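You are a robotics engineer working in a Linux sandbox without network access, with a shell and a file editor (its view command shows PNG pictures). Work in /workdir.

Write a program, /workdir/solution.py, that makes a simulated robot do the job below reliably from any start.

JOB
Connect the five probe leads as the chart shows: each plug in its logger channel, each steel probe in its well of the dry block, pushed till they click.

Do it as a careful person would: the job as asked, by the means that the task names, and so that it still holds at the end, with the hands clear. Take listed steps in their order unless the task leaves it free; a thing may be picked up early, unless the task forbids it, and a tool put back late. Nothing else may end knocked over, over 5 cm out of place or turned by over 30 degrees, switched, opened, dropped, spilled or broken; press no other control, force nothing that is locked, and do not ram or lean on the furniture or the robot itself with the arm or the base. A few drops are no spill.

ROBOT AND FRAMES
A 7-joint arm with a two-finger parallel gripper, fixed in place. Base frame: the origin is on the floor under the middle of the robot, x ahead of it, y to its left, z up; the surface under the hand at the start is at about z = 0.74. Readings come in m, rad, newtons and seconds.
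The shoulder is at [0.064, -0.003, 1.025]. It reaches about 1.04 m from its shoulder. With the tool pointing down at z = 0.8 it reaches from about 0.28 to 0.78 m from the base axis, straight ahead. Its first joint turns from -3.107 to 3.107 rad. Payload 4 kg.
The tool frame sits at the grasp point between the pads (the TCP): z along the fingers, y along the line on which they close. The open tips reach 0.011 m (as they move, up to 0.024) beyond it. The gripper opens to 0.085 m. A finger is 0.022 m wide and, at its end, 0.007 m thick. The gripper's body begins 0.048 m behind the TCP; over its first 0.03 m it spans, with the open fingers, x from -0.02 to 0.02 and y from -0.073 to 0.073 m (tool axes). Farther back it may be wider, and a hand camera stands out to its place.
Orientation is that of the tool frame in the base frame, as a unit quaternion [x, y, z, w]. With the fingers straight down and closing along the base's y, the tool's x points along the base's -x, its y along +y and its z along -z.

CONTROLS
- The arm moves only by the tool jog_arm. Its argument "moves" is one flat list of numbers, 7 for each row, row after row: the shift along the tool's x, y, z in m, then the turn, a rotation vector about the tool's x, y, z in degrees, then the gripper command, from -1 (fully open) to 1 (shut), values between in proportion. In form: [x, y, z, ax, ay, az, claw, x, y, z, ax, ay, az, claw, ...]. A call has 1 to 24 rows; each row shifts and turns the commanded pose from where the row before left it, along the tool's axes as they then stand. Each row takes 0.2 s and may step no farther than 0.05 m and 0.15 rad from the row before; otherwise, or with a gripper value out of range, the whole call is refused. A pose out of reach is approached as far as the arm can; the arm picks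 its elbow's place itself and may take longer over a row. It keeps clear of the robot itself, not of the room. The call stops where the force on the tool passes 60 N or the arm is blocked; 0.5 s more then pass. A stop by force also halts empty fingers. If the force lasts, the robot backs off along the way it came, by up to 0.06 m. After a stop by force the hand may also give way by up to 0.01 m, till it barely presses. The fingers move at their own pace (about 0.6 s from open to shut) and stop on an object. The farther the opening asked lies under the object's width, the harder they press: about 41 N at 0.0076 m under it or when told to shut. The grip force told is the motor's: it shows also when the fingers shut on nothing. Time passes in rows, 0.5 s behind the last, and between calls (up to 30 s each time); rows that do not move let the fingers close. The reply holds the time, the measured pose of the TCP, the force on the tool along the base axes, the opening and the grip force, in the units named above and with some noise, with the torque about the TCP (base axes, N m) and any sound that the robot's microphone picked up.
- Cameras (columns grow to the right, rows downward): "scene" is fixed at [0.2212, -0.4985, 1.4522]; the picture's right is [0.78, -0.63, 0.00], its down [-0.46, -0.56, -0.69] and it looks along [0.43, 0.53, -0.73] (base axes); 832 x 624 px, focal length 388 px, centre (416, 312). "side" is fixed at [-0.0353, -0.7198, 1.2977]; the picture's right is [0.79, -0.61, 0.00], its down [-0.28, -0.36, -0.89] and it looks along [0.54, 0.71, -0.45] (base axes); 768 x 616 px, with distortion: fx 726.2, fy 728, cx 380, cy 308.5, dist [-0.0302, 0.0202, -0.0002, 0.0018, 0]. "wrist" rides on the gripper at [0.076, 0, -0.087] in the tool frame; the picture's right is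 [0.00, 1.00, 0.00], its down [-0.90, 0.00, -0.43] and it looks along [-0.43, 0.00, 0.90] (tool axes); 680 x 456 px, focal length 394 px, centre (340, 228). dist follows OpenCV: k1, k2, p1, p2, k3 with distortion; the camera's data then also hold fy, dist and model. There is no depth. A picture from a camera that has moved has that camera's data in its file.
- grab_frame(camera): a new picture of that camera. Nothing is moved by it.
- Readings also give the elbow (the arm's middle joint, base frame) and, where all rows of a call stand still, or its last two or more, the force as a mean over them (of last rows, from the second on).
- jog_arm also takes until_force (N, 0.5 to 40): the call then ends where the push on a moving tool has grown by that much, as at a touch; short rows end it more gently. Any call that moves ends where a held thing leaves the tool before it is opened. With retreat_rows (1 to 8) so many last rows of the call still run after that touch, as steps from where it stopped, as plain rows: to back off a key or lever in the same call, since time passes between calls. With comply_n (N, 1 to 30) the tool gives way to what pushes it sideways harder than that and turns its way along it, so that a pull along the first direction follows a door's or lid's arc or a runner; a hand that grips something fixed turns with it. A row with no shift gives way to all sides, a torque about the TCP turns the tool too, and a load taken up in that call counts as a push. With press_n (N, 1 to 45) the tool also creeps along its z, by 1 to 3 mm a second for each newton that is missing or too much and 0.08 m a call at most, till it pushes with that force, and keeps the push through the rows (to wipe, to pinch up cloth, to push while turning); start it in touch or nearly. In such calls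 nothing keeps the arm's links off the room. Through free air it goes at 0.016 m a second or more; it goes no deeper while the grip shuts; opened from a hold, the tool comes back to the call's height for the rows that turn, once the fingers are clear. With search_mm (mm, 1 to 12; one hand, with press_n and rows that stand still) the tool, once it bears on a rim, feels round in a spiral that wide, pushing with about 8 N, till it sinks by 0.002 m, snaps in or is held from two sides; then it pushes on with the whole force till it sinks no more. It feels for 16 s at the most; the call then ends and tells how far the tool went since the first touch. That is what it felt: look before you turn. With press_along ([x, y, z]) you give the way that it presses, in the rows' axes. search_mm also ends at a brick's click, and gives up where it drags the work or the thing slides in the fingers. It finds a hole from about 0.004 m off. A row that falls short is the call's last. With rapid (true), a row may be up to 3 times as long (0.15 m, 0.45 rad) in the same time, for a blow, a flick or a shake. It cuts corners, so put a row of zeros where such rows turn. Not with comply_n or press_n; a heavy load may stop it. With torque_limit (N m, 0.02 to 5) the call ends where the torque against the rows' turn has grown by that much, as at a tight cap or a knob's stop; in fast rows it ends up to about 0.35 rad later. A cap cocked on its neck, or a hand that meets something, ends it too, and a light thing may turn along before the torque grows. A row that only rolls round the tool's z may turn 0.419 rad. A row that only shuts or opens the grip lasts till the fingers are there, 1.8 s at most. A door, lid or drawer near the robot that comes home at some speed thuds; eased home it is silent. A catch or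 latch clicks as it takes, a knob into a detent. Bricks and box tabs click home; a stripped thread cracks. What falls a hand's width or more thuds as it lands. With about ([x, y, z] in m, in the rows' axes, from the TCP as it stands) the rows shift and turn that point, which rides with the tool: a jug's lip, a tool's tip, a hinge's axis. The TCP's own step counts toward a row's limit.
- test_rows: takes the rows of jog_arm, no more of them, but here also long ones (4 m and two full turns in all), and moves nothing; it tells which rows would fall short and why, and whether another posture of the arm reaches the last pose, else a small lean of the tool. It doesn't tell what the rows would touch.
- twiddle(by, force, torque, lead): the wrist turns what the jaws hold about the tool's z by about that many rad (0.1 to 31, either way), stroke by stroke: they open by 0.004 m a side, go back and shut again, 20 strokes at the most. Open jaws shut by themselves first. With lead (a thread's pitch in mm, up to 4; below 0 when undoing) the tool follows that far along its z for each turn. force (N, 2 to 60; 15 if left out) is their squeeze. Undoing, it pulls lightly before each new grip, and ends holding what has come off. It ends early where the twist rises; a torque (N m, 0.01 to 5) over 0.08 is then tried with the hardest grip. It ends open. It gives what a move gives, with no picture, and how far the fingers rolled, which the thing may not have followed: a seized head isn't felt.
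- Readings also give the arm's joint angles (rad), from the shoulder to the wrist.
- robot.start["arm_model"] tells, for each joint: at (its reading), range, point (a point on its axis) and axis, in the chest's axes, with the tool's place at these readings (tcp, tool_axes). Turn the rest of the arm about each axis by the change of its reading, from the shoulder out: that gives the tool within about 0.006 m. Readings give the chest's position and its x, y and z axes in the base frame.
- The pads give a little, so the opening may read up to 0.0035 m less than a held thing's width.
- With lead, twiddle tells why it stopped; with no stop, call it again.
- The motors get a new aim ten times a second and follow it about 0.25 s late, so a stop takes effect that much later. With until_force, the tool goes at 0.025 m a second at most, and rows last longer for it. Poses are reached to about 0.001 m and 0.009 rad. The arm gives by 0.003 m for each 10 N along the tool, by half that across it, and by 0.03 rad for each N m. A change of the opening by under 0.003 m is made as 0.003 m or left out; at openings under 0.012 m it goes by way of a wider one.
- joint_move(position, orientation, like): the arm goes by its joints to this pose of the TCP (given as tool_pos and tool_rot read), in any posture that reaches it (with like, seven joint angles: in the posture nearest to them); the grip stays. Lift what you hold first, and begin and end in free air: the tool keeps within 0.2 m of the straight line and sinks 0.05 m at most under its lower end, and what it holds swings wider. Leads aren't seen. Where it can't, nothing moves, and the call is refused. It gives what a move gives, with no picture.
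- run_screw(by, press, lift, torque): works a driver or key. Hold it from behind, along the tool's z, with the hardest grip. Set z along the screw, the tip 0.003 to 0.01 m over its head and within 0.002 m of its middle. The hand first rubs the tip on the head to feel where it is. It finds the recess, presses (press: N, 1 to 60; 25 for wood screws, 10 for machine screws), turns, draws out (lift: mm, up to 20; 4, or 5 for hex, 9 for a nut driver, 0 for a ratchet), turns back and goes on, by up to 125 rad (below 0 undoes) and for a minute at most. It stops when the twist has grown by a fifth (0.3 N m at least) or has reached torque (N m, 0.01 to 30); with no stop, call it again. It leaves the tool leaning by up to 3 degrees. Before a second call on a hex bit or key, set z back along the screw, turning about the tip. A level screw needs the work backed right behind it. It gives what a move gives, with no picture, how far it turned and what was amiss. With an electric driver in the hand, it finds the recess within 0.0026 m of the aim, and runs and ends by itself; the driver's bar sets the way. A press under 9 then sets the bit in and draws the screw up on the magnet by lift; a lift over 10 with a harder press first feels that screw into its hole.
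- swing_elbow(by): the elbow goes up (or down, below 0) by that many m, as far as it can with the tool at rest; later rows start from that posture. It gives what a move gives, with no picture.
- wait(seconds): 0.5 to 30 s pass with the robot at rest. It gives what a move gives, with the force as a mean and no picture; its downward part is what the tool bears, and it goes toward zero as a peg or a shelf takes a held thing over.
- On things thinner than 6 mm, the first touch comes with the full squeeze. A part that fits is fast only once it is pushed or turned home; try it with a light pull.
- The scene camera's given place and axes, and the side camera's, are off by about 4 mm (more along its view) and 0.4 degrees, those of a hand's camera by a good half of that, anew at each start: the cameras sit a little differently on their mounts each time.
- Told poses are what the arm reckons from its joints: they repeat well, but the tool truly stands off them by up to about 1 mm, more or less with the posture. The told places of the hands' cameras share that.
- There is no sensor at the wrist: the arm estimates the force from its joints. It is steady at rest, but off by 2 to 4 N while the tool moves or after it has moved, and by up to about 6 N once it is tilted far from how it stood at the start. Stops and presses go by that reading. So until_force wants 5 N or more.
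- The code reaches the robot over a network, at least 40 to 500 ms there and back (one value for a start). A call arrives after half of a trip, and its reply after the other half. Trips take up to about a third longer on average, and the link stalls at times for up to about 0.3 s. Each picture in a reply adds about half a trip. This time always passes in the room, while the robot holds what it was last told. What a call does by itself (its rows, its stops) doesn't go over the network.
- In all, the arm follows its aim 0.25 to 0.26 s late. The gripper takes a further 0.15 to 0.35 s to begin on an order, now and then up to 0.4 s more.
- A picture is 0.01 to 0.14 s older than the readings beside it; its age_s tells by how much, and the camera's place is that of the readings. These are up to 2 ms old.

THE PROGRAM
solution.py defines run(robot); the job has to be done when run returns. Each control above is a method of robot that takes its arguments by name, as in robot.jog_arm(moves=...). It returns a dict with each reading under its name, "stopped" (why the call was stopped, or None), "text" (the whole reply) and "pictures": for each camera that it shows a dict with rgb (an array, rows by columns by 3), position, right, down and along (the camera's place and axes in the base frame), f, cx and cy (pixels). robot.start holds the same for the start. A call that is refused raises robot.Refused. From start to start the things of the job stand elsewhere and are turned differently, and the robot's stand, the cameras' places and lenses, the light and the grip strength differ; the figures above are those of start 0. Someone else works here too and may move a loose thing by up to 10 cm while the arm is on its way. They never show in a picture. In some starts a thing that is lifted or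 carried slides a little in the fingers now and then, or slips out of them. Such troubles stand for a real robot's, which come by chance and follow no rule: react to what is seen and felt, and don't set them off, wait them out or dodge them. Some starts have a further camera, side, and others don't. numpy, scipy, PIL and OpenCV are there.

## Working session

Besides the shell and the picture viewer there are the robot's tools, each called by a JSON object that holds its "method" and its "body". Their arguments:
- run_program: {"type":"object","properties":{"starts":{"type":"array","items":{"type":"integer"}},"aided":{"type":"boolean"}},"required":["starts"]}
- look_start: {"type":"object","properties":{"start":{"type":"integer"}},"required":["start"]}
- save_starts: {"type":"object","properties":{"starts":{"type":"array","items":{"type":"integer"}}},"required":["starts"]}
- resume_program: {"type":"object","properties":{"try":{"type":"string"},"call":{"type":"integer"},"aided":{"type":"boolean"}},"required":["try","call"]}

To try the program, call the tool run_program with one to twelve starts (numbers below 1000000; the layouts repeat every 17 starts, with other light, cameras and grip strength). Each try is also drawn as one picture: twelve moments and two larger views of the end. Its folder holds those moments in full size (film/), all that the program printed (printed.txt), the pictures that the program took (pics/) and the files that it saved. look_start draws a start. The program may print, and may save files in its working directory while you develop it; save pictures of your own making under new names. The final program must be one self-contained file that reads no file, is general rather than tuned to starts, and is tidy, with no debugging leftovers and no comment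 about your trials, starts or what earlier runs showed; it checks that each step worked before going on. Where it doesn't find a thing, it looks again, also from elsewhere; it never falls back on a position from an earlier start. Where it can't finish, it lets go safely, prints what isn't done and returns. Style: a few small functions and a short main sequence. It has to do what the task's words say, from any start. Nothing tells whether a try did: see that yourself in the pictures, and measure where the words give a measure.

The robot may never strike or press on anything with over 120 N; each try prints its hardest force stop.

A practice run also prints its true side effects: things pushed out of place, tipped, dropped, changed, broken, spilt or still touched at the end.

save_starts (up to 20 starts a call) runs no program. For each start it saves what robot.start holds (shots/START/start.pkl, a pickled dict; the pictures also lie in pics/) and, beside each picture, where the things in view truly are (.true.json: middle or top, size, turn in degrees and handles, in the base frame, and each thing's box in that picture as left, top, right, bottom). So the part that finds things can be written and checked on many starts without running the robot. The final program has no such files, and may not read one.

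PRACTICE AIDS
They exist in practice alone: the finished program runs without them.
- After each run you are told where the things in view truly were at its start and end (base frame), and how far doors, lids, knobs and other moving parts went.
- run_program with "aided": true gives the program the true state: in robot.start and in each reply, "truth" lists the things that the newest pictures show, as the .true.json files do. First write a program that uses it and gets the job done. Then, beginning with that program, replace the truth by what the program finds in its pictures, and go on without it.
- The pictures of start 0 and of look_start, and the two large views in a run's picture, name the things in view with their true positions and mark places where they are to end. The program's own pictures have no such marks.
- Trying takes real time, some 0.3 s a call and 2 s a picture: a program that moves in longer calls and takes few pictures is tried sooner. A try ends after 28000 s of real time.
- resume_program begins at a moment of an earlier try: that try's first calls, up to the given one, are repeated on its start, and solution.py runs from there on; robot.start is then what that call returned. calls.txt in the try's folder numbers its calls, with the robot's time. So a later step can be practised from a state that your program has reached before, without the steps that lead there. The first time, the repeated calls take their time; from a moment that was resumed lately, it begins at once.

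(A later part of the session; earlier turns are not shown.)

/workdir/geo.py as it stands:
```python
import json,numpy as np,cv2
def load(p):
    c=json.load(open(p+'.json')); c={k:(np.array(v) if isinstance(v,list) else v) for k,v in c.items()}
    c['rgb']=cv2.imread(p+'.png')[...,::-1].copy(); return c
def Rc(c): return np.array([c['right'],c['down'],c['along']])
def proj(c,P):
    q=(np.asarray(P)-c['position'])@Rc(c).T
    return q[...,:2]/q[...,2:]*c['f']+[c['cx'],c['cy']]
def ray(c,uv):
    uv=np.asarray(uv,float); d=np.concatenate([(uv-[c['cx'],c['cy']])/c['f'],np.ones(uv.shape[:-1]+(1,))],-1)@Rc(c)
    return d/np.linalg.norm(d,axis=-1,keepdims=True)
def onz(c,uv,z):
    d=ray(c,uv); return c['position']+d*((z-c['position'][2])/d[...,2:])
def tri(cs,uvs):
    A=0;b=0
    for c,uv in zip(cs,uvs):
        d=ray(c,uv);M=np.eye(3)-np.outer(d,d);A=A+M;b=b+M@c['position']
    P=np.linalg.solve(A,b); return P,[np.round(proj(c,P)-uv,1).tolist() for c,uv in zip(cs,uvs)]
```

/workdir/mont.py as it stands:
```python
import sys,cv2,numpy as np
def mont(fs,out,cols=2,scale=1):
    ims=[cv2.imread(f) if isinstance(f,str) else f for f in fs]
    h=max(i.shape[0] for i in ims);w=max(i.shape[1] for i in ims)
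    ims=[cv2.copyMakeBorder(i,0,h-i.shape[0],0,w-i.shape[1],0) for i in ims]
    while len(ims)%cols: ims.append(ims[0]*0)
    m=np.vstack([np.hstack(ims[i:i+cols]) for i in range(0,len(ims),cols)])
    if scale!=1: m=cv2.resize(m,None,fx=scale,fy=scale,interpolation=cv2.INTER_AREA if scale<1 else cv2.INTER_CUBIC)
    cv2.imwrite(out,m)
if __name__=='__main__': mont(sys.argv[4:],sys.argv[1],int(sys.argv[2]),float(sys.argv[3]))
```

{"method": "run_program", "body": {"starts": [0,7,8,9,10,11,12,13,14,15,16], "aided": true}}

```text
start 0: the program ran to its end; ended at 60 s after 43 calls; force stops 0; side effects: none; picture: runs/009_start0/film.png
truly, at the start (base frame, m): red lead middle [0.407, 0.29, 0.761]; red plug middle [0.341, 0.211, 0.747], turned -68.0 degrees; red probe middle [0.342, 0.169, 0.747], turned -68.0 degrees; yellow lead middle [0.568, -0.25, 0.743]; yellow plug middle [0.442, -0.216, 0.747], turned -96.0 degrees; yellow probe middle [0.422, -0.254, 0.747], turned -96.0 degrees; green lead middle [0.565, 0.433, 0.743]; green plug middle [0.448, 0.491, 0.747], turned -107.0 degrees; green probe middle [0.422, 0.457, 0.747], turned -107.0 degrees; blue lead middle [0.64, -0.376, 0.743]; blue plug middle [0.511, -0.353, 0.747], turned -91.0 degrees; blue probe middle [0.495, -0.393, 0.747], turned -91.0 degrees; white lead middle [0.452, 0.444, 0.748]; white plug middle [0.343, 0.381, 0.747], turned -58.0 degrees; white probe middle [0.351, 0.339, 0.747], turned -58.0 degrees; probe logger middle [0.453, 0.155, 0.783], turned -89.0 degrees
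truly, at the end (base frame, m): red lead middle [0.407, 0.29, 0.761]; red plug middle [0.341, 0.211, 0.747], turned -68.0 degrees; red probe middle [0.342, 0.169, 0.747], turned -68.0 degrees; yellow lead middle [0.568, -0.25, 0.743]; yellow plug middle [0.442, -0.216, 0.747], turned -96.0 degrees; yellow probe middle [0.422, -0.254, 0.747], turned -96.0 degrees; green lead middle [0.565, 0.433, 0.743]; green plug middle [0.448, 0.491, 0.747], turned -107.0 degrees; green probe middle [0.422, 0.457, 0.747], turned -107.0 degrees; blue lead middle [0.64, -0.376, 0.743]; blue plug middle [0.511, -0.353, 0.747], turned -91.0 degrees; blue probe middle [0.495, -0.393, 0.747], turned -91.0 degrees; white lead middle [0.452, 0.444, 0.748]; white plug middle [0.343, 0.381, 0.747], turned -58.0 degrees; white probe middle [0.351, 0.339, 0.747], turned -58.0 degrees; dry block middle [0.493, -0.077, 0.791], turned -89.0 degrees

start 7: the program ran to its end; ended at 77 s after 44 calls; force stops 0; side effects: none; picture: runs/009_start7/film.png
truly, at the start (base frame, m): red lead middle [0.29, 0.645, 0.743]; red plug middle [0.184, 0.579, 0.747], turned -56.0 degrees; red probe middle [0.194, 0.537, 0.747], turned -56.0 degrees; yellow lead middle [0.555, 0.178, 0.743]; yellow plug middle [0.424, 0.153, 0.747], turned -59.0 degrees; yellow probe middle [0.432, 0.111, 0.747], turned -59.0 degrees; green lead middle [0.129, 0.653, 0.743]; green plug middle [0.002, 0.621, 0.747], turned -67.0 degrees; green probe middle [0.003, 0.578, 0.747], turned -67.0 degrees; blue lead middle [0.691, 0.145, 0.743]; blue plug middle [0.596, 0.055, 0.747], turned -38.0 degrees; blue probe middle [0.618, 0.018, 0.747], turned -38.0 degrees; white lead middle [0.173,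 0.606, 0.744]; white plug middle [0.09, 0.525, 0.747], turned -62.0 degrees; white probe middle [0.095, 0.483, 0.747], turned -62.0 degrees; probe logger middle [0.288, 0.43, 0.783], turned -19.0 degrees
truly, at the end (base frame, m): red lead middle [0.29, 0.645, 0.743]; red plug middle [0.184, 0.579, 0.747], turned -56.0 degrees; red probe middle [0.194, 0.537, 0.747], turned -56.0 degrees; yellow lead middle [0.555, 0.178, 0.743]; yellow plug middle [0.424, 0.153, 0.747], turned -59.0 degrees; yellow probe middle [0.432, 0.111, 0.747], turned -59.0 degrees; green lead middle [0.129, 0.653, 0.743]; green plug middle [0.002, 0.621, 0.747], turned -67.0 degrees; green probe middle [0.003, 0.578, 0.747], turned -67.0 degrees; blue lead middle [0.691, 0.145, 0.743]; blue plug middle [0.596, 0.055, 0.747], turned -38.0 degrees; blue probe middle [0.618, 0.018, 0.747], turned -38.0 degrees; white lead middle [0.173, 0.606, 0.744]; white plug middle [0.09, 0.525, 0.747], turned -62.0 degrees; white probe middle [0.095, 0.483, 0.747], turned -62.0 degrees; dry block middle [0.491, 0.292, 0.791], turned -49.0 degrees

start 8: the program ran to its end; ended at 62 s after 44 calls; force stops 0; side effects: none; picture: runs/009_start8/film.png
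truly, at the start (base frame, m): red lead middle [0.318, 0.444, 0.744]; red plug middle [0.223, 0.366, 0.747], turned -56.0 degrees; red probe middle [0.233, 0.324, 0.747], turned -56.0 degrees; yellow lead middle [0.779, 0.129, 0.743]; yellow plug middle [0.669, 0.059, 0.747], turned -49.0 degrees; yellow probe middle [0.684, 0.019, 0.747], turned -49.0 degrees; green lead middle [0.289, 0.706, 0.743]; green plug middle [0.175, 0.643, 0.747], turned -52.0 degrees; green probe middle [0.188, 0.602, 0.747], turned -52.0 degrees; blue lead middle [0.737, 0.017, 0.743]; blue plug middle [0.655, -0.087, 0.747], turned -7.0 degrees; blue probe middle [0.693, -0.108, 0.747], turned -7.0 degrees; white lead middle [0.325, 0.524, 0.743]; white plug middle [0.196, 0.5, 0.747], turned -70.0 degrees; white probe middle [0.196, 0.457, 0.747], turned -70.0 degrees; dry block middle [0.57, 0.164, 0.791], turned -67.0 degrees
truly, at the end (base frame, m): red lead middle [0.318, 0.444, 0.744]; red plug middle [0.223, 0.366, 0.747], turned -56.0 degrees; red probe middle [0.233, 0.324, 0.747], turned -56.0 degrees; yellow lead middle [0.779, 0.129, 0.743]; yellow plug middle [0.669, 0.059, 0.747], turned -49.0 degrees; yellow probe middle [0.684, 0.019, 0.747], turned -49.0 degrees; green lead middle [0.289, 0.706, 0.743]; green plug middle [0.175, 0.643, 0.747], turned -52.0 degrees; green probe middle [0.188, 0.602, 0.747], turned -52.0 degrees; blue lead middle [0.737, 0.017, 0.743]; blue plug middle [0.655, -0.087, 0.747], turned -7.0 degrees; blue probe middle [0.693, -0.108, 0.747], turned -7.0 degrees; white lead middle [0.325, 0.524, 0.743]; white plug middle [0.196, 0.5, 0.747], turned -70.0 degrees; white probe middle [0.196, 0.457, 0.747], turned -70.0 degrees; dry block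 middle [0.57, 0.164, 0.791], turned -67.0 degrees

start 9: the program ran to its end; ended at 82 s after 44 calls; force stops 0; side effects: none; picture: runs/009_start9/film.png
truly, at the start (base frame, m): red lead middle [0.212, 0.521, 0.743]; red plug middle [0.183, 0.397, 0.747], turned -12.0 degrees; red probe middle [0.219, 0.374, 0.747], turned -12.0 degrees; yellow lead middle [0.582, 0.214, 0.743]; yellow plug middle [0.467, 0.147, 0.747], turned -32.0 degrees; yellow probe middle [0.493, 0.112, 0.747], turned -32.0 degrees; green lead middle [0.119, 0.722, 0.743]; green plug middle [0.034, 0.623, 0.747], turned -32.0 degrees; green probe middle [0.06, 0.589, 0.747], turned -32.0 degrees; blue lead middle [0.761, 0.225, 0.743]; blue plug middle [0.676, 0.126, 0.747], turned -32.0 degrees; blue probe middle [0.702, 0.092, 0.747], turned -32.0 degrees; white lead middle [0.317, 0.744, 0.743]; white plug middle [0.194, 0.702, 0.747], turned -62.0 degrees; white probe middle [0.199, 0.659, 0.747], turned -62.0 degrees; probe logger middle [0.352, 0.494, 0.783], turned -44.0 degrees
truly, at the end (base frame, m): red lead middle [0.212, 0.521, 0.743]; red plug middle [0.183, 0.397, 0.747], turned -12.0 degrees; red probe middle [0.219, 0.374, 0.747], turned -12.0 degrees; yellow lead middle [0.582, 0.214, 0.743]; yellow plug middle [0.467, 0.147, 0.747], turned -32.0 degrees; yellow probe middle [0.493, 0.112, 0.747], turned -32.0 degrees; green lead middle [0.119, 0.722, 0.743]; green plug middle [0.034, 0.623, 0.747], turned -32.0 degrees; green probe middle [0.06, 0.589, 0.747], turned -32.0 degrees; blue lead middle [0.761, 0.225, 0.743]; blue plug middle [0.676, 0.126, 0.747], turned -32.0 degrees; blue probe middle [0.702, 0.092, 0.747], turned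 -32.0 degrees; white lead middle [0.317, 0.744, 0.743]; white plug middle [0.194, 0.702, 0.747], turned -62.0 degrees; white probe middle [0.199, 0.659, 0.747], turned -62.0 degrees; dry block middle [0.502, 0.305, 0.791], turned -54.0 degrees

start 10: the program ran to its end; ended at 84 s after 43 calls; force stops 0; side effects: none; picture: runs/009_start10/film.png
truly, at the start (base frame, m): red lead middle [0.506, 0.207, 0.743]; red plug middle [0.38, 0.175, 0.747], turned -67.0 degrees; red probe middle [0.381, 0.132, 0.747], turned -67.0 degrees; yellow lead middle [0.478, -0.385, 0.743]; yellow plug middle [0.368, -0.315, 0.747], turned -114.0 degrees; yellow probe middle [0.338, -0.345, 0.747], turned -114.0 degrees; green lead middle [0.469, 0.423, 0.743]; green plug middle [0.34, 0.405, 0.747], turned -73.0 degrees; green probe middle [0.337, 0.362, 0.747], turned -73.0 degrees; blue lead middle [0.628, -0.457, 0.743]; blue plug middle [0.507, -0.408, 0.748], turned -103.0 degrees; blue probe middle [0.483, -0.443, 0.747], turned -103.0 degrees; white lead middle [0.628, 0.33, 0.743]; white plug middle [0.498, 0.322, 0.747], turned -78.0 degrees; white probe middle [0.492, 0.28, 0.747], turned -78.0 degrees; probe logger middle [0.496, 0.056, 0.783], turned -92.0 degrees
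truly, at the end (base frame, m): red lead middle [0.506, 0.207, 0.743]; red plug middle [0.38, 0.175, 0.747], turned -67.0 degrees; red probe middle [0.381, 0.132, 0.747], turned -67.0 degrees; yellow lead middle [0.478, -0.385, 0.743]; yellow plug middle [0.368, -0.315, 0.747], turned -114.0 degrees; yellow probe middle [0.338, -0.345, 0.747], turned -114.0 degrees; green lead middle [0.469, 0.423, 0.743]; green plug middle [0.34, 0.405, 0.747], turned -73.0 degrees; green probe middle [0.337, 0.362, 0.747], turned -73.0 degrees; blue lead middle [0.628, -0.457, 0.743]; blue plug middle [0.507, -0.408, 0.748], turned -103.0 degrees; blue probe middle [0.483, -0.443, 0.747], turned -103.0 degrees; white lead middle [0.628, 0.33, 0.743]; white plug middle [0.498, 0.322, 0.747], turned -78.0 degrees; white probe middle [0.492, 0.28, 0.747], turned -78.0 degrees; dry block middle [0.493, -0.188, 0.791], turned -106.0 degrees

start 11: the program ran to its end; ended at 79 s after 43 calls; force stops 0; side effects: none; picture: runs/009_start11/film.png
truly, at the start (base frame, m): red lead middle [0.83, 0.245, 0.743]; red plug middle [0.709, 0.288, 0.747], turned -107.0 degrees; red probe middle [0.683, 0.254, 0.747], turned -107.0 degrees; yellow lead middle [0.797, -0.293, 0.743]; yellow plug middle [0.669, -0.268, 0.747], turned -92.0 degrees; yellow probe middle [0.652, -0.307, 0.747], turned -92.0 degrees; green lead middle [0.771, 0.435, 0.744]; green plug middle [0.644, 0.464, 0.747], turned -94.0 degrees; green probe middle [0.625, 0.425, 0.747], turned -94.0 degrees; blue lead middle [0.575, -0.259, 0.743]; blue plug middle [0.459, -0.23, 0.747], turned -54.0 degrees; blue probe middle [0.471, -0.271, 0.747], turned -54.0 degrees; white lead middle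 [0.691, 0.404, 0.743]; white plug middle [0.562, 0.38, 0.747], turned -70.0 degrees; white probe middle [0.562, 0.337, 0.747], turned -70.0 degrees; dry block middle [0.666, -0.137, 0.791], turned -83.0 degrees
truly, at the end (base frame, m): red lead middle [0.83, 0.245, 0.743]; red plug middle [0.709, 0.288, 0.747], turned -107.0 degrees; red probe middle [0.683, 0.254, 0.747], turned -107.0 degrees; yellow lead middle [0.797, -0.293, 0.743]; yellow plug middle [0.669, -0.268, 0.747], turned -92.0 degrees; yellow probe middle [0.652, -0.307, 0.747], turned -92.0 degrees; green lead middle [0.771, 0.435, 0.744]; green plug middle [0.644, 0.464, 0.747], turned -94.0 degrees; green probe middle [0.625, 0.425, 0.747], turned -94.0 degrees; blue lead middle [0.575, -0.259, 0.743]; blue plug middle [0.459, -0.23, 0.747], turned -54.0 degrees; blue probe middle [0.471, -0.271, 0.747], turned -54.0 degrees; white lead middle [0.691, 0.404, 0.743]; white plug middle [0.562, 0.38, 0.747], turned -70.0 degrees; white probe middle [0.562, 0.337, 0.747], turned -70.0 degrees; dry block middle [0.666, -0.137, 0.791], turned -83.0 degrees

start 12: the program ran to its end; ended at 66 s after 44 calls; force stops 0; side effects: none; picture: runs/009_start12/film.png
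truly, at the start (base frame, m): red lead middle [0.278, 0.539, 0.745]; red plug middle [0.235, 0.45, 0.747], turned -49.0 degrees; red probe middle [0.25, 0.41, 0.747], turned -49.0 degrees; yellow lead middle [0.662, 0.154, 0.743]; yellow plug middle [0.541, 0.105, 0.747], turned -60.0 degrees; yellow probe middle [0.547, 0.063, 0.747], turned -60.0 degrees; green lead middle [0.21, 0.749, 0.743]; green plug middle [0.112, 0.663, 0.747], turned -39.0 degrees; green probe middle [0.133, 0.625, 0.747], turned -39.0 degrees; blue lead middle [0.744, 0.183, 0.744]; blue plug middle [0.643, 0.103, 0.747], turned -47.0 degrees; blue probe middle [0.662, 0.061, 0.747], turned -42.0 degrees; white lead middle [0.38, 0.713, 0.743]; white plug middle [0.255, 0.676, 0.747], turned -64.0 degrees; white probe middle [0.259, 0.633, 0.747], turned -64.0 degrees; probe logger middle [0.383, 0.436, 0.783], turned -46.0 degrees
truly, at the end (base frame, m): red lead middle [0.278, 0.539, 0.745]; red plug middle [0.235, 0.45, 0.747], turned -49.0 degrees; red probe middle [0.25, 0.41, 0.747], turned -49.0 degrees; yellow lead middle [0.662, 0.154, 0.743]; yellow plug middle [0.541, 0.105, 0.747], turned -60.0 degrees; yellow probe middle [0.547, 0.063, 0.747], turned -60.0 degrees; green lead middle [0.21, 0.749, 0.743]; green plug middle [0.112, 0.663, 0.747], turned -39.0 degrees; green probe middle [0.133, 0.625, 0.747], turned -39.0 degrees; blue lead middle [0.744, 0.183, 0.744]; blue plug middle [0.643, 0.103, 0.747], turned -47.0 degrees; blue probe middle [0.662, 0.061, 0.747], turned -42.0 degrees; white lead middle [0.38, 0.713, 0.743]; white plug middle [0.255, 0.676, 0.747], turned -64.0 degrees; white probe middle [0.259, 0.633, 0.747], turned -64.0 degrees; dry block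 middle [0.545, 0.284, 0.791], turned -44.0 degrees

start 13: the program ran to its end; ended at 89 s after 44 calls; force stops 0; side effects: none; picture: runs/009_start13/film.png
truly, at the start (base frame, m): red lead middle [0.473, 0.13, 0.743]; red plug middle [0.349, 0.092, 0.747], turned -65.0 degrees; red probe middle [0.352, 0.049, 0.747], turned -65.0 degrees; yellow lead middle [0.457, -0.282, 0.812]; yellow plug middle [0.379, -0.28, 0.747], turned -79.0 degrees; yellow probe middle [0.372, -0.322, 0.747], turned -79.0 degrees; green lead middle [0.487, 0.33, 0.743]; green plug middle [0.359, 0.355, 0.747], turned -92.0 degrees; green probe middle [0.342, 0.316, 0.747], turned -92.0 degrees; blue lead middle [0.48, -0.4, 0.743]; blue plug middle [0.351, -0.38, 0.747], turned -90.0 degrees; blue probe middle [0.336, -0.42, 0.747], turned -90.0 degrees; white lead middle [0.472, 0.197, 0.743]; white plug middle [0.366, 0.218, 0.747], turned -125.0 degrees; white probe middle [0.331, 0.194, 0.747], turned -125.0 degrees; dry block middle [0.513, -0.229, 0.791], turned -81.0 degrees
truly, at the end (base frame, m): red lead middle [0.473, 0.13, 0.743]; red plug middle [0.349, 0.092, 0.747], turned -65.0 degrees; red probe middle [0.352, 0.049, 0.747], turned -65.0 degrees; yellow lead middle [0.457, -0.282, 0.812]; yellow plug middle [0.379, -0.28, 0.747], turned -79.0 degrees; yellow probe middle [0.372, -0.322, 0.747], turned -79.0 degrees; green lead middle [0.487, 0.33, 0.743]; green plug middle [0.359, 0.355, 0.747], turned -92.0 degrees; green probe middle [0.342, 0.316, 0.747], turned -92.0 degrees; blue lead middle [0.48, -0.4, 0.743]; blue plug middle [0.351, -0.38, 0.747], turned -90.0 degrees; blue probe middle [0.336, -0.42, 0.747],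 turned -90.0 degrees; white lead middle [0.472, 0.197, 0.743]; white plug middle [0.366, 0.218, 0.747], turned -125.0 degrees; white probe middle [0.331, 0.194, 0.747], turned -125.0 degrees; dry block middle [0.513, -0.229, 0.791], turned -81.0 degrees

start 14: the program ran to its end; ended at 68 s after 43 calls; force stops 0; side effects: none; picture: runs/009_start14/film.png
truly, at the start (base frame, m): red lead middle [0.621, 0.209, 0.743]; red plug middle [0.491, 0.23, 0.747], turned -90.0 degrees; red probe middle [0.476, 0.19, 0.747], turned -90.0 degrees; yellow lead middle [0.688, -0.367, 0.743]; yellow plug middle [0.563, -0.328, 0.747], turned -98.0 degrees; yellow probe middle [0.542, -0.366, 0.747], turned -98.0 degrees; green lead middle [0.678, 0.343, 0.743]; green plug middle [0.55, 0.386, 0.747], turned -102.0 degrees; green probe middle [0.537, 0.348, 0.747], turned -97.0 degrees; blue lead middle [0.555, -0.269, 0.794]; blue plug middle [0.449, -0.275, 0.747], turned -74.0 degrees; blue probe middle [0.445, -0.318, 0.747], turned -74.0 degrees; white lead middle [0.73, 0.273, 0.744]; white plug middle [0.619, 0.296, 0.747], turned -83.0 degrees; white probe middle [0.571, 0.264, 0.747], turned -90.0 degrees; probe logger middle [0.573, 0.053, 0.783], turned -87.0 degrees
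truly, at the end (base frame, m): red lead middle [0.621, 0.209, 0.743]; red plug middle [0.491, 0.23, 0.747], turned -90.0 degrees; red probe middle [0.476, 0.19, 0.747], turned -90.0 degrees; yellow lead middle [0.688, -0.367, 0.743]; yellow plug middle [0.563, -0.328, 0.747], turned -98.0 degrees; yellow probe middle [0.542, -0.366, 0.747], turned -98.0 degrees; green lead middle [0.678, 0.343, 0.743]; green plug middle [0.55, 0.386, 0.747], turned -102.0 degrees; green probe middle [0.537, 0.348, 0.747], turned -97.0 degrees; blue lead middle [0.555, -0.269, 0.794]; blue plug middle [0.449, -0.275, 0.747], turned -74.0 degrees; blue probe middle [0.445, -0.318, 0.747], turned -74.0 degrees; white lead middle [0.73, 0.273, 0.744]; white plug middle [0.619, 0.296, 0.747], turned -83.0 degrees; white probe middle [0.571, 0.264, 0.747], turned -90.0 degrees; dry block middle [0.614, -0.179, 0.791], turned -92.0 degrees

start 15: the program ran to its end; ended at 82 s after 43 calls; force stops 0; side effects: none; picture: runs/009_start15/film.png
truly, at the start (base frame, m): red lead middle [0.499, 0.142, 0.804]; red plug middle [0.432, 0.206, 0.747], turned -118.0 degrees; red probe middle [0.4, 0.177, 0.747], turned -118.0 degrees; yellow lead middle [0.496, -0.314, 0.743]; yellow plug middle [0.363, -0.319, 0.747], turned -74.0 degrees; yellow probe middle [0.36, -0.362, 0.747], turned -74.0 degrees; green lead middle [0.615, 0.397, 0.743]; green plug middle [0.484, 0.398, 0.747], turned -82.0 degrees; green probe middle [0.475, 0.356, 0.747], turned -82.0 degrees; blue lead middle [0.644, -0.461, 0.743]; blue plug middle [0.527, -0.403, 0.747], turned -108.0 degrees; blue probe middle [0.5, -0.437, 0.747], turned -108.0 degrees; white lead middle [0.624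, 0.26, 0.743]; white plug middle [0.499, 0.296, 0.747], turned -97.0 degrees; white probe middle [0.479, 0.258, 0.747], turned -97.0 degrees; dry block middle [0.468, -0.178, 0.791], turned -97.0 degrees
truly, at the end (base frame, m): red lead middle [0.499, 0.142, 0.804]; red plug middle [0.432, 0.206, 0.747], turned -118.0 degrees; red probe middle [0.4, 0.177, 0.747], turned -118.0 degrees; yellow lead middle [0.496, -0.314, 0.743]; yellow plug middle [0.363, -0.319, 0.747], turned -74.0 degrees; yellow probe middle [0.36, -0.362, 0.747], turned -74.0 degrees; green lead middle [0.615, 0.397, 0.743]; green plug middle [0.484, 0.398, 0.747], turned -82.0 degrees; green probe middle [0.475, 0.356, 0.747], turned -82.0 degrees; blue lead middle [0.644, -0.461, 0.743]; blue plug middle [0.527, -0.403, 0.747], turned -108.0 degrees; blue probe middle [0.5, -0.437, 0.747], turned -108.0 degrees; white lead middle [0.624, 0.26, 0.743]; white plug middle [0.499, 0.296, 0.747], turned -97.0 degrees; white probe middle [0.479, 0.258, 0.747], turned -97.0 degrees; dry block middle [0.468, -0.178, 0.791], turned -97.0 degrees

start 16: the program ran to its end; ended at 73 s after 43 calls; force stops 0; side effects: none; picture: runs/009_start16/film.png
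truly, at the start (base frame, m): red lead middle [0.261, 0.533, 0.797]; red plug middle [0.208, 0.463, 0.747], turned -38.0 degrees; red probe middle [0.231, 0.426, 0.747], turned -38.0 degrees; yellow lead middle [0.632, 0.267, 0.743]; yellow plug middle [0.54, 0.172, 0.747], turned -30.0 degrees; yellow probe middle [0.567, 0.139, 0.747], turned -30.0 degrees; green lead middle [0.279, 0.803, 0.743]; green plug middle [0.149, 0.787, 0.747], turned -74.0 degrees; green probe middle [0.145, 0.744, 0.747], turned -74.0 degrees; blue lead middle [0.761, 0.11, 0.743]; blue plug middle [0.635, 0.075, 0.747], turned -66.0 degrees; blue probe middle [0.638, 0.032, 0.747], turned -66.0 degrees; white lead middle [0.265, 0.635, 0.743]; white plug middle [0.156, 0.563, 0.747], turned -48.0 degrees; white probe middle [0.172, 0.523, 0.747], turned -48.0 degrees; probe logger middle [0.345, 0.486, 0.783], turned -41.0 degrees
truly, at the end (base frame, m): red lead middle [0.261, 0.533, 0.797]; red plug middle [0.208, 0.463, 0.747], turned -38.0 degrees; red probe middle [0.231, 0.426, 0.747], turned -38.0 degrees; yellow lead middle [0.632, 0.267, 0.743]; yellow plug middle [0.54, 0.172, 0.747], turned -30.0 degrees; yellow probe middle [0.567, 0.139, 0.747], turned -30.0 degrees; green lead middle [0.279, 0.803, 0.743]; green plug middle [0.149, 0.787, 0.747], turned -74.0 degrees; green probe middle [0.145, 0.744, 0.747], turned -74.0 degrees; blue lead middle [0.761, 0.11, 0.743]; blue plug middle [0.635, 0.075, 0.747], turned -66.0 degrees; blue probe middle [0.638, 0.032, 0.747], turned -66.0 degrees; white lead middle [0.265, 0.635, 0.743]; white plug middle [0.156, 0.563, 0.747], turned -48.0 degrees; white probe middle [0.172, 0.523, 0.747], turned -48.0 degrees; dry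 block middle [0.519, 0.339, 0.791], turned -39.0 degrees
```

```bash
cd /workdir
cat > data.py <<'E'
import pickle,glob,numpy as np
def data(i): return pickle.load(open(glob.glob(f'/workdir/runs/00[89]_start{i}/data.pkl')[0],'rb'))
def hd(y): return np.array([np.cos(y),np.sin(y),0])
def tend(T,name):
    t=T[name]; yaw=np.radians(t['yaw']-90); c=np.array(t['centre'])
    return c+hd(yaw)*(0.0 if 'plug' in name else -0.015),yaw  # barrel centre
def tbox(T,name):
    t=T[name]; yaw=np.radians(t['yaw']+90); c=np.array(t['centre'])-0.05*hd(yaw); c[2]=0.782; return c,yaw
E
python3 - <<'E'
from data import *
from geo import *
from mont import mont
L=[]
for i in range(17):
    d=data(i);T=d['T']; (a,ya),(b,yb)=tbox(T,'probe logger'),tbox(T,'dry block')
    m=(a+b)/2; l=(a-b)/np.linalg.norm(a-b); f=np.cross(l,[0,0,1])
    print(i,'dist %.3f'%np.linalg.norm(a-b),'yaws',np.round(np.degrees([ya-np.arctan2(f[1],f[0]),yb-np.arctan2(f[1],f[0])])),'r %.2f %.2f'%(np.hypot(a[0]-.06,a[1]),np.hypot(b[0]-.06,b[1])),'rho',np.round(np.degrees([ya-np.arctan2(a[1],a[0]-.06),yb-np.arctan2(b[1],b[0]-.06)])))
    u,v=np.meshgrid(np.arange(0.66,-0.66,-0.0022),np.arange(0.4,-0.34,-0.0022))
    P=m+u[...,None]*l+v[...,None]*f; P[...,2]=0.745
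    best=np.full(u.shape,1e9); im=np.zeros(u.shape+(3,),'u1')
    for o in d['out']:
        if o['tag']!='over': continue
        c=o['pic']; uv=proj(c,P).astype('f4'); w=cv2.remap(c['rgb'],uv[...,0],uv[...,1],1)
        s=np.abs(uv[...,0]-340)+1000*((uv[...,1]>270)&(np.abs(uv[...,0]-340)>125))+1e9*((uv[...,1]<0)|(uv[...,1]>455)|(np.abs(uv[...,0]-340)>339))
        k=s<best; im[k]=w[k]; best[k]=s[k]
    im=im[...,::-1].copy(); cv2.putText(im,str(i),(5,25),0,1,(0,255,255),2)
    s=np.array([0.06,0,0])-m; cv2.circle(im,(int((0.66-s@l)/0.0022),int((0.4-s@f)/0.0022)),25,(0,0,255),2)
    L.append(im)
mont(L,'v/a.png',3)
E
```

```text
0 dist 0.235 yaws [-9. -9.] r 0.38 0.39 rho [-23.  12.]
1 dist 0.229 yaws [ 2. -4.] r 0.50 0.52 rho [-5. 15.]
2 dist 0.237 yaws [-5.  2.] r 0.41 0.42 rho [-19.  21.]
3 dist 0.230 yaws [16.  4.] r 0.53 0.49 rho [-7.  7.]
4 dist 0.230 yaws [14.  3.] r 0.40 0.41 rho [-0. 21.]
5 dist 0.228 yaws [-4.  0.] r 0.43 0.43 rho [-17.  17.]
6 dist 0.228 yaws [21. 11.] r 0.49 0.47 rho [ 4. 21.]
7 dist 0.220 yaws [ 15. -15.] r 0.44 0.47 rho [10.  8.]
8 dist 0.217 yaws [  6. -23.] r 0.43 0.49 rho [8. 6.]
9 dist 0.233 yaws [ 8. -2.] r 0.53 0.49 rho [-15.   2.]
10 dist 0.232 yaws [ -2. -16.] r 0.39 0.42 rho [-11.   8.]
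11 dist 0.228 yaws [0. 2.] r 0.54 0.57 rho [-4. 21.]
12 dist 0.224 yaws [-3. -1.] r 0.49 0.51 rho [-10.  17.]
13 dist 0.232 yaws [-4.  2.] r 0.37 0.47 rho [ 4. 39.]
14 dist 0.231 yaws [ -7. -12.] r 0.47 0.53 rho [-3. 17.]
15 dist 0.231 yaws [17.  6.] r 0.41 0.40 rho [-3. 19.]
16 dist 0.230 yaws [-1.  1.] r 0.51 0.52 rho [-12.  16.]
```

View /workdir/v/a.png

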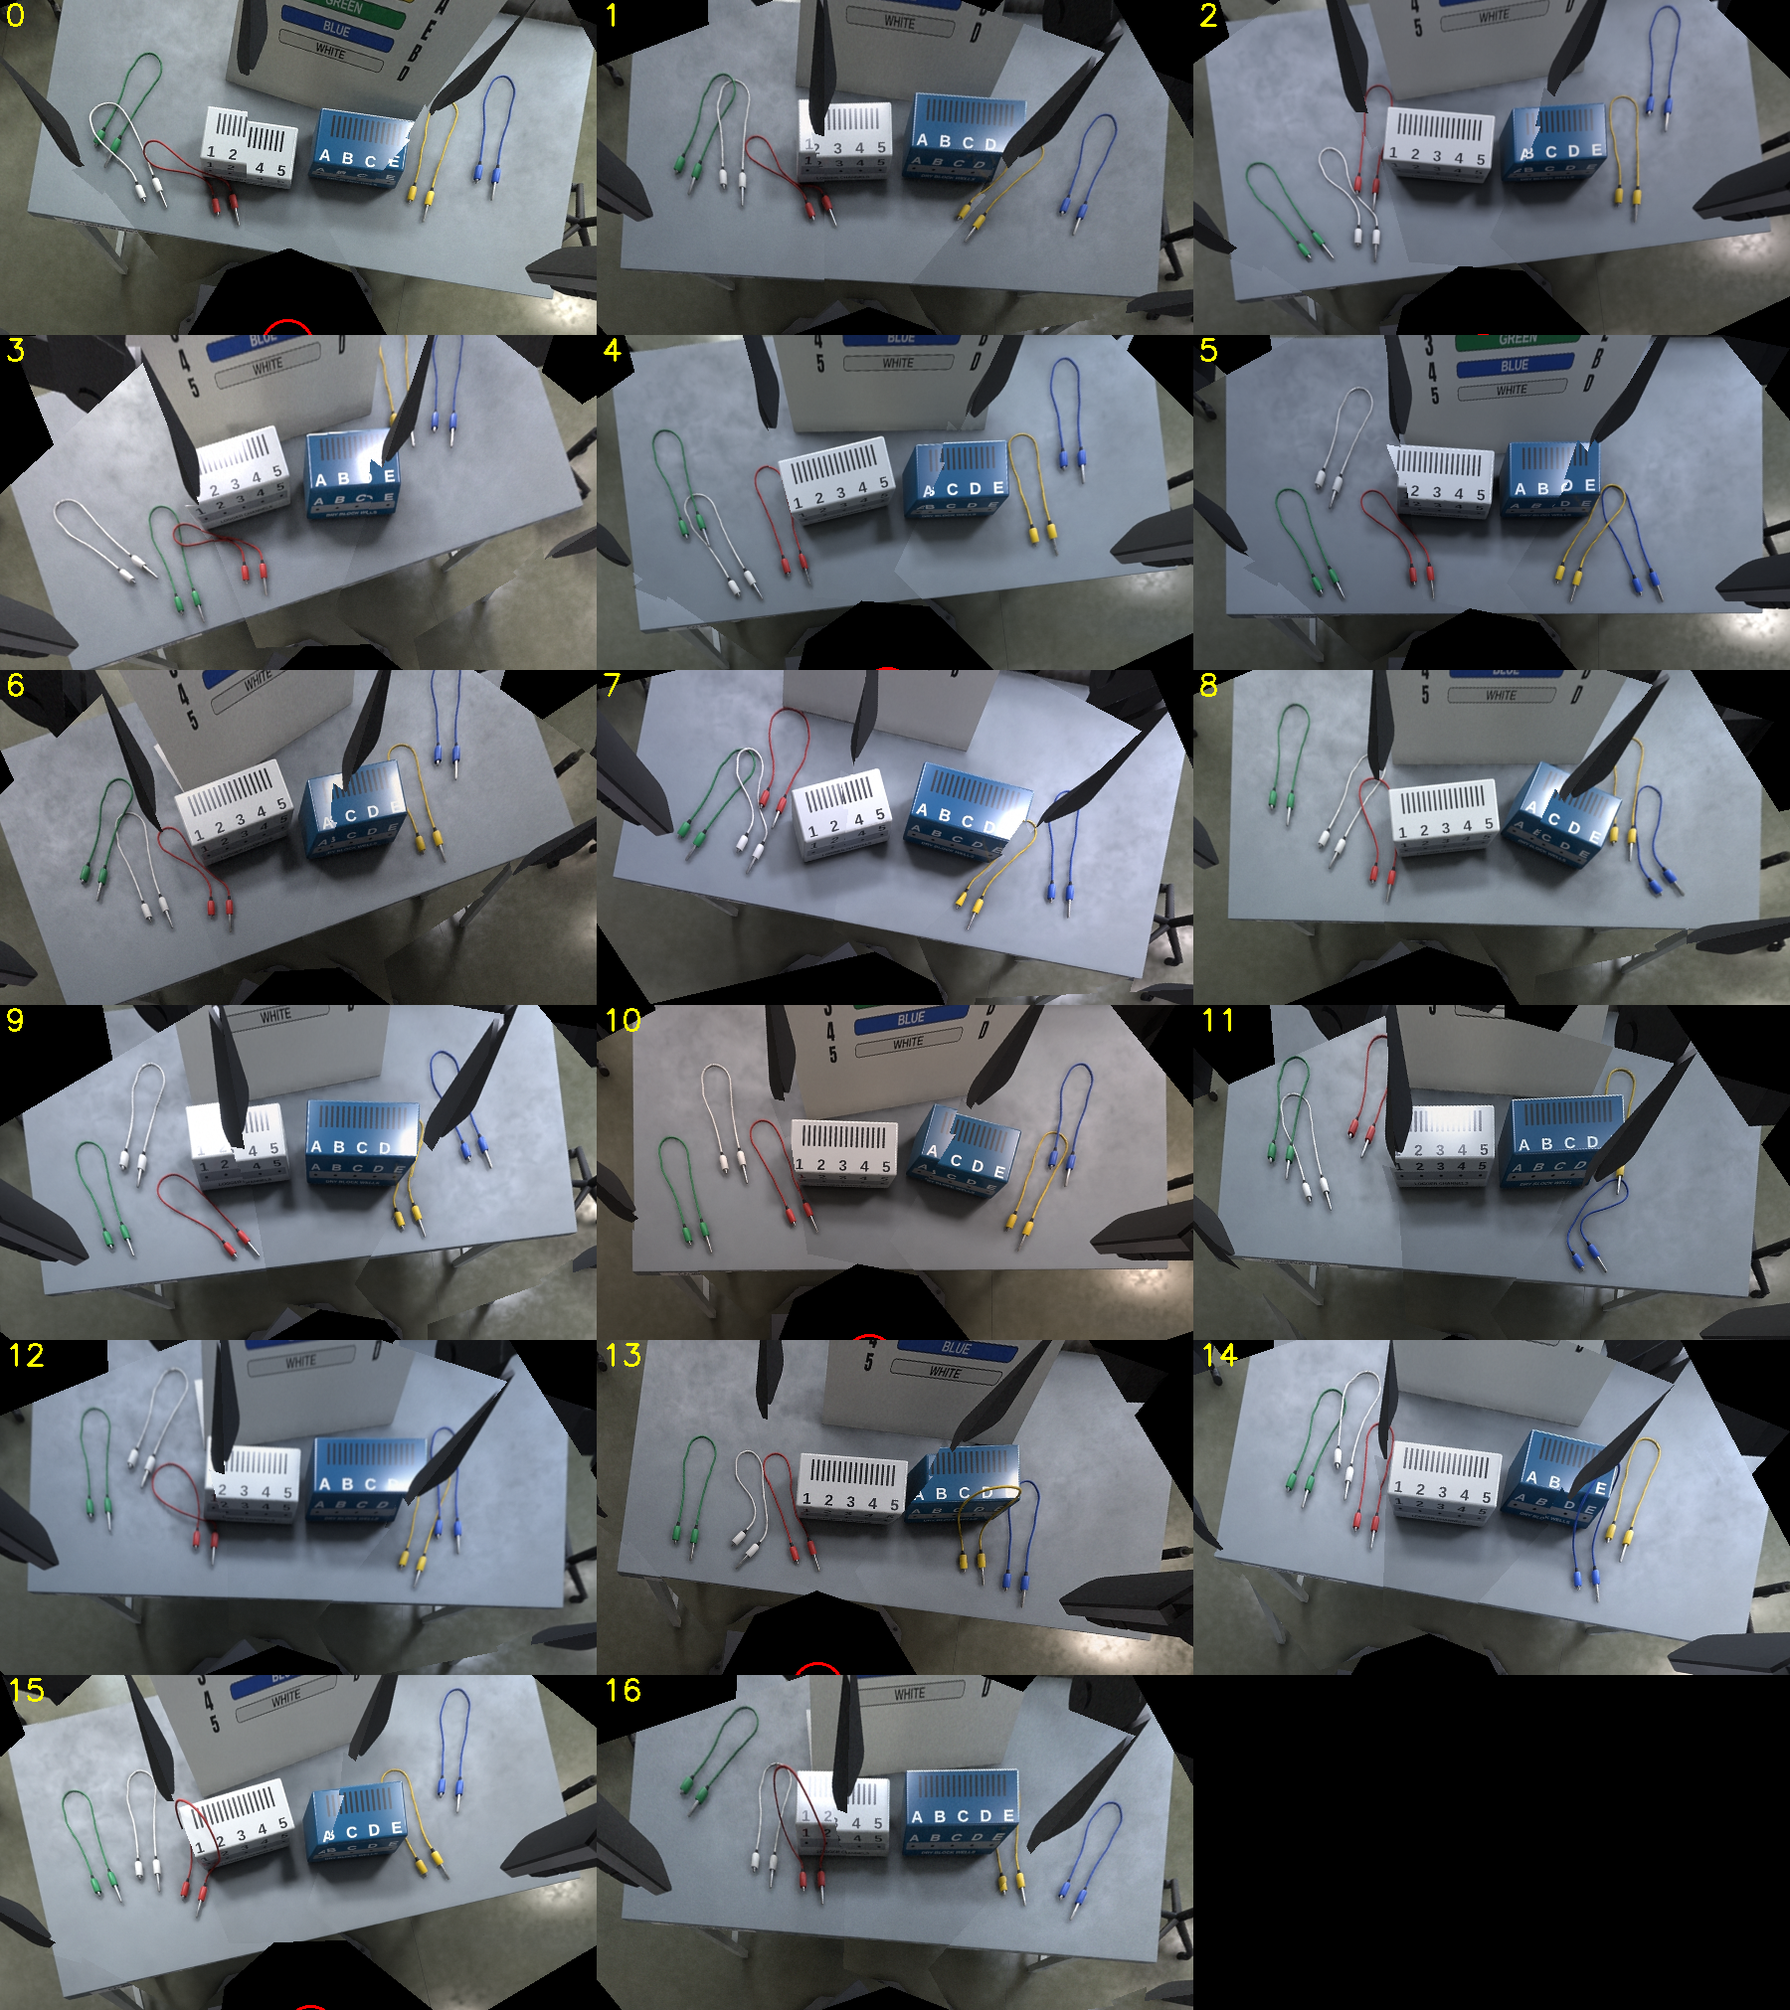

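```bash
cd /workdir; python3 - <<'E'
from data import *
from mont import mont
import cv2
L=[]
for i in (0,3,6,12):
    d=data(i); o=[o for o in d['out'] if o['tag']=='fing']
    for k in (0,1):
        im=o[k]['pic']['rgb'][235:375,270:410,::-1]; L.append(cv2.resize((255*(im/255.)**0.6).astype('u1'),None,fx=3,fy=3,interpolation=cv2.INTER_CUBIC))
mont(L,'v/a.png',4)
from scipy.spatial.transform import Rotation as Rot
for i in (0,3):
  for o in data(i)['out'][:5:2]:
    c=o['pic']; R=Rot.from_quat(o['last']['tool_rot']).as_matrix(); print(np.round(R.T@(c['position']-o['last']['tool_pos']),4),np.round(np.array([c['right'],c['down'],c['along']])@R,4).tolist(),c['f'],o['last']['opening'],o['last']['tool_rot'])
E
```

```text
[ 0.0763  0.0005 -0.0868] [[0.002, 1.0, 0.0023], [-0.9018, 0.0028, -0.432], [-0.4319, -0.0011, 0.9019]] 393.8 0.0853 [0.434, 0.901, 0.001, 0.0]
[ 0.0751 -0.     -0.0867] [[0.0016, 0.9999, 0.0002], [-0.9032, 0.0016, -0.4293], [-0.4293, 0.0005, 0.9032]] 393.8 0.0853 [-0.25, 0.968, 0.003, 0.001]
[ 0.0754 -0.     -0.0865] [[0.0014, 1.0, -0.0018], [-0.9024, 0.0005, -0.431], [-0.4311, 0.0022, 0.9023]] 393.8 0.0255 [-0.564, 0.826, -0.001, -0.001]
[ 0.075   0.0001 -0.0868] [[-0.0, 1.0, 0.0013], [-0.9022, 0.0005, -0.4313], [-0.4313, -0.0012, 0.9022]] 393.8 0.085 [0.434, 0.901, -0.003, -0.001]
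[ 0.0755 -0.0004 -0.0871] [[-0.0002, 1.0, 0.0031], [-0.9029, 0.0012, -0.4298], [-0.4299, -0.0029, 0.9029]] 393.8 0.085 [-0.247, 0.969, 0.0, 0.002]
[ 0.0756 -0.0003 -0.0866] [[0.0007, 1.0001, 0.0005], [-0.9029, 0.0009, -0.4298], [-0.4298, -0.0001, 0.9029]] 393.8 0.0257 [-0.566, 0.824, -0.002, 0.0]
```

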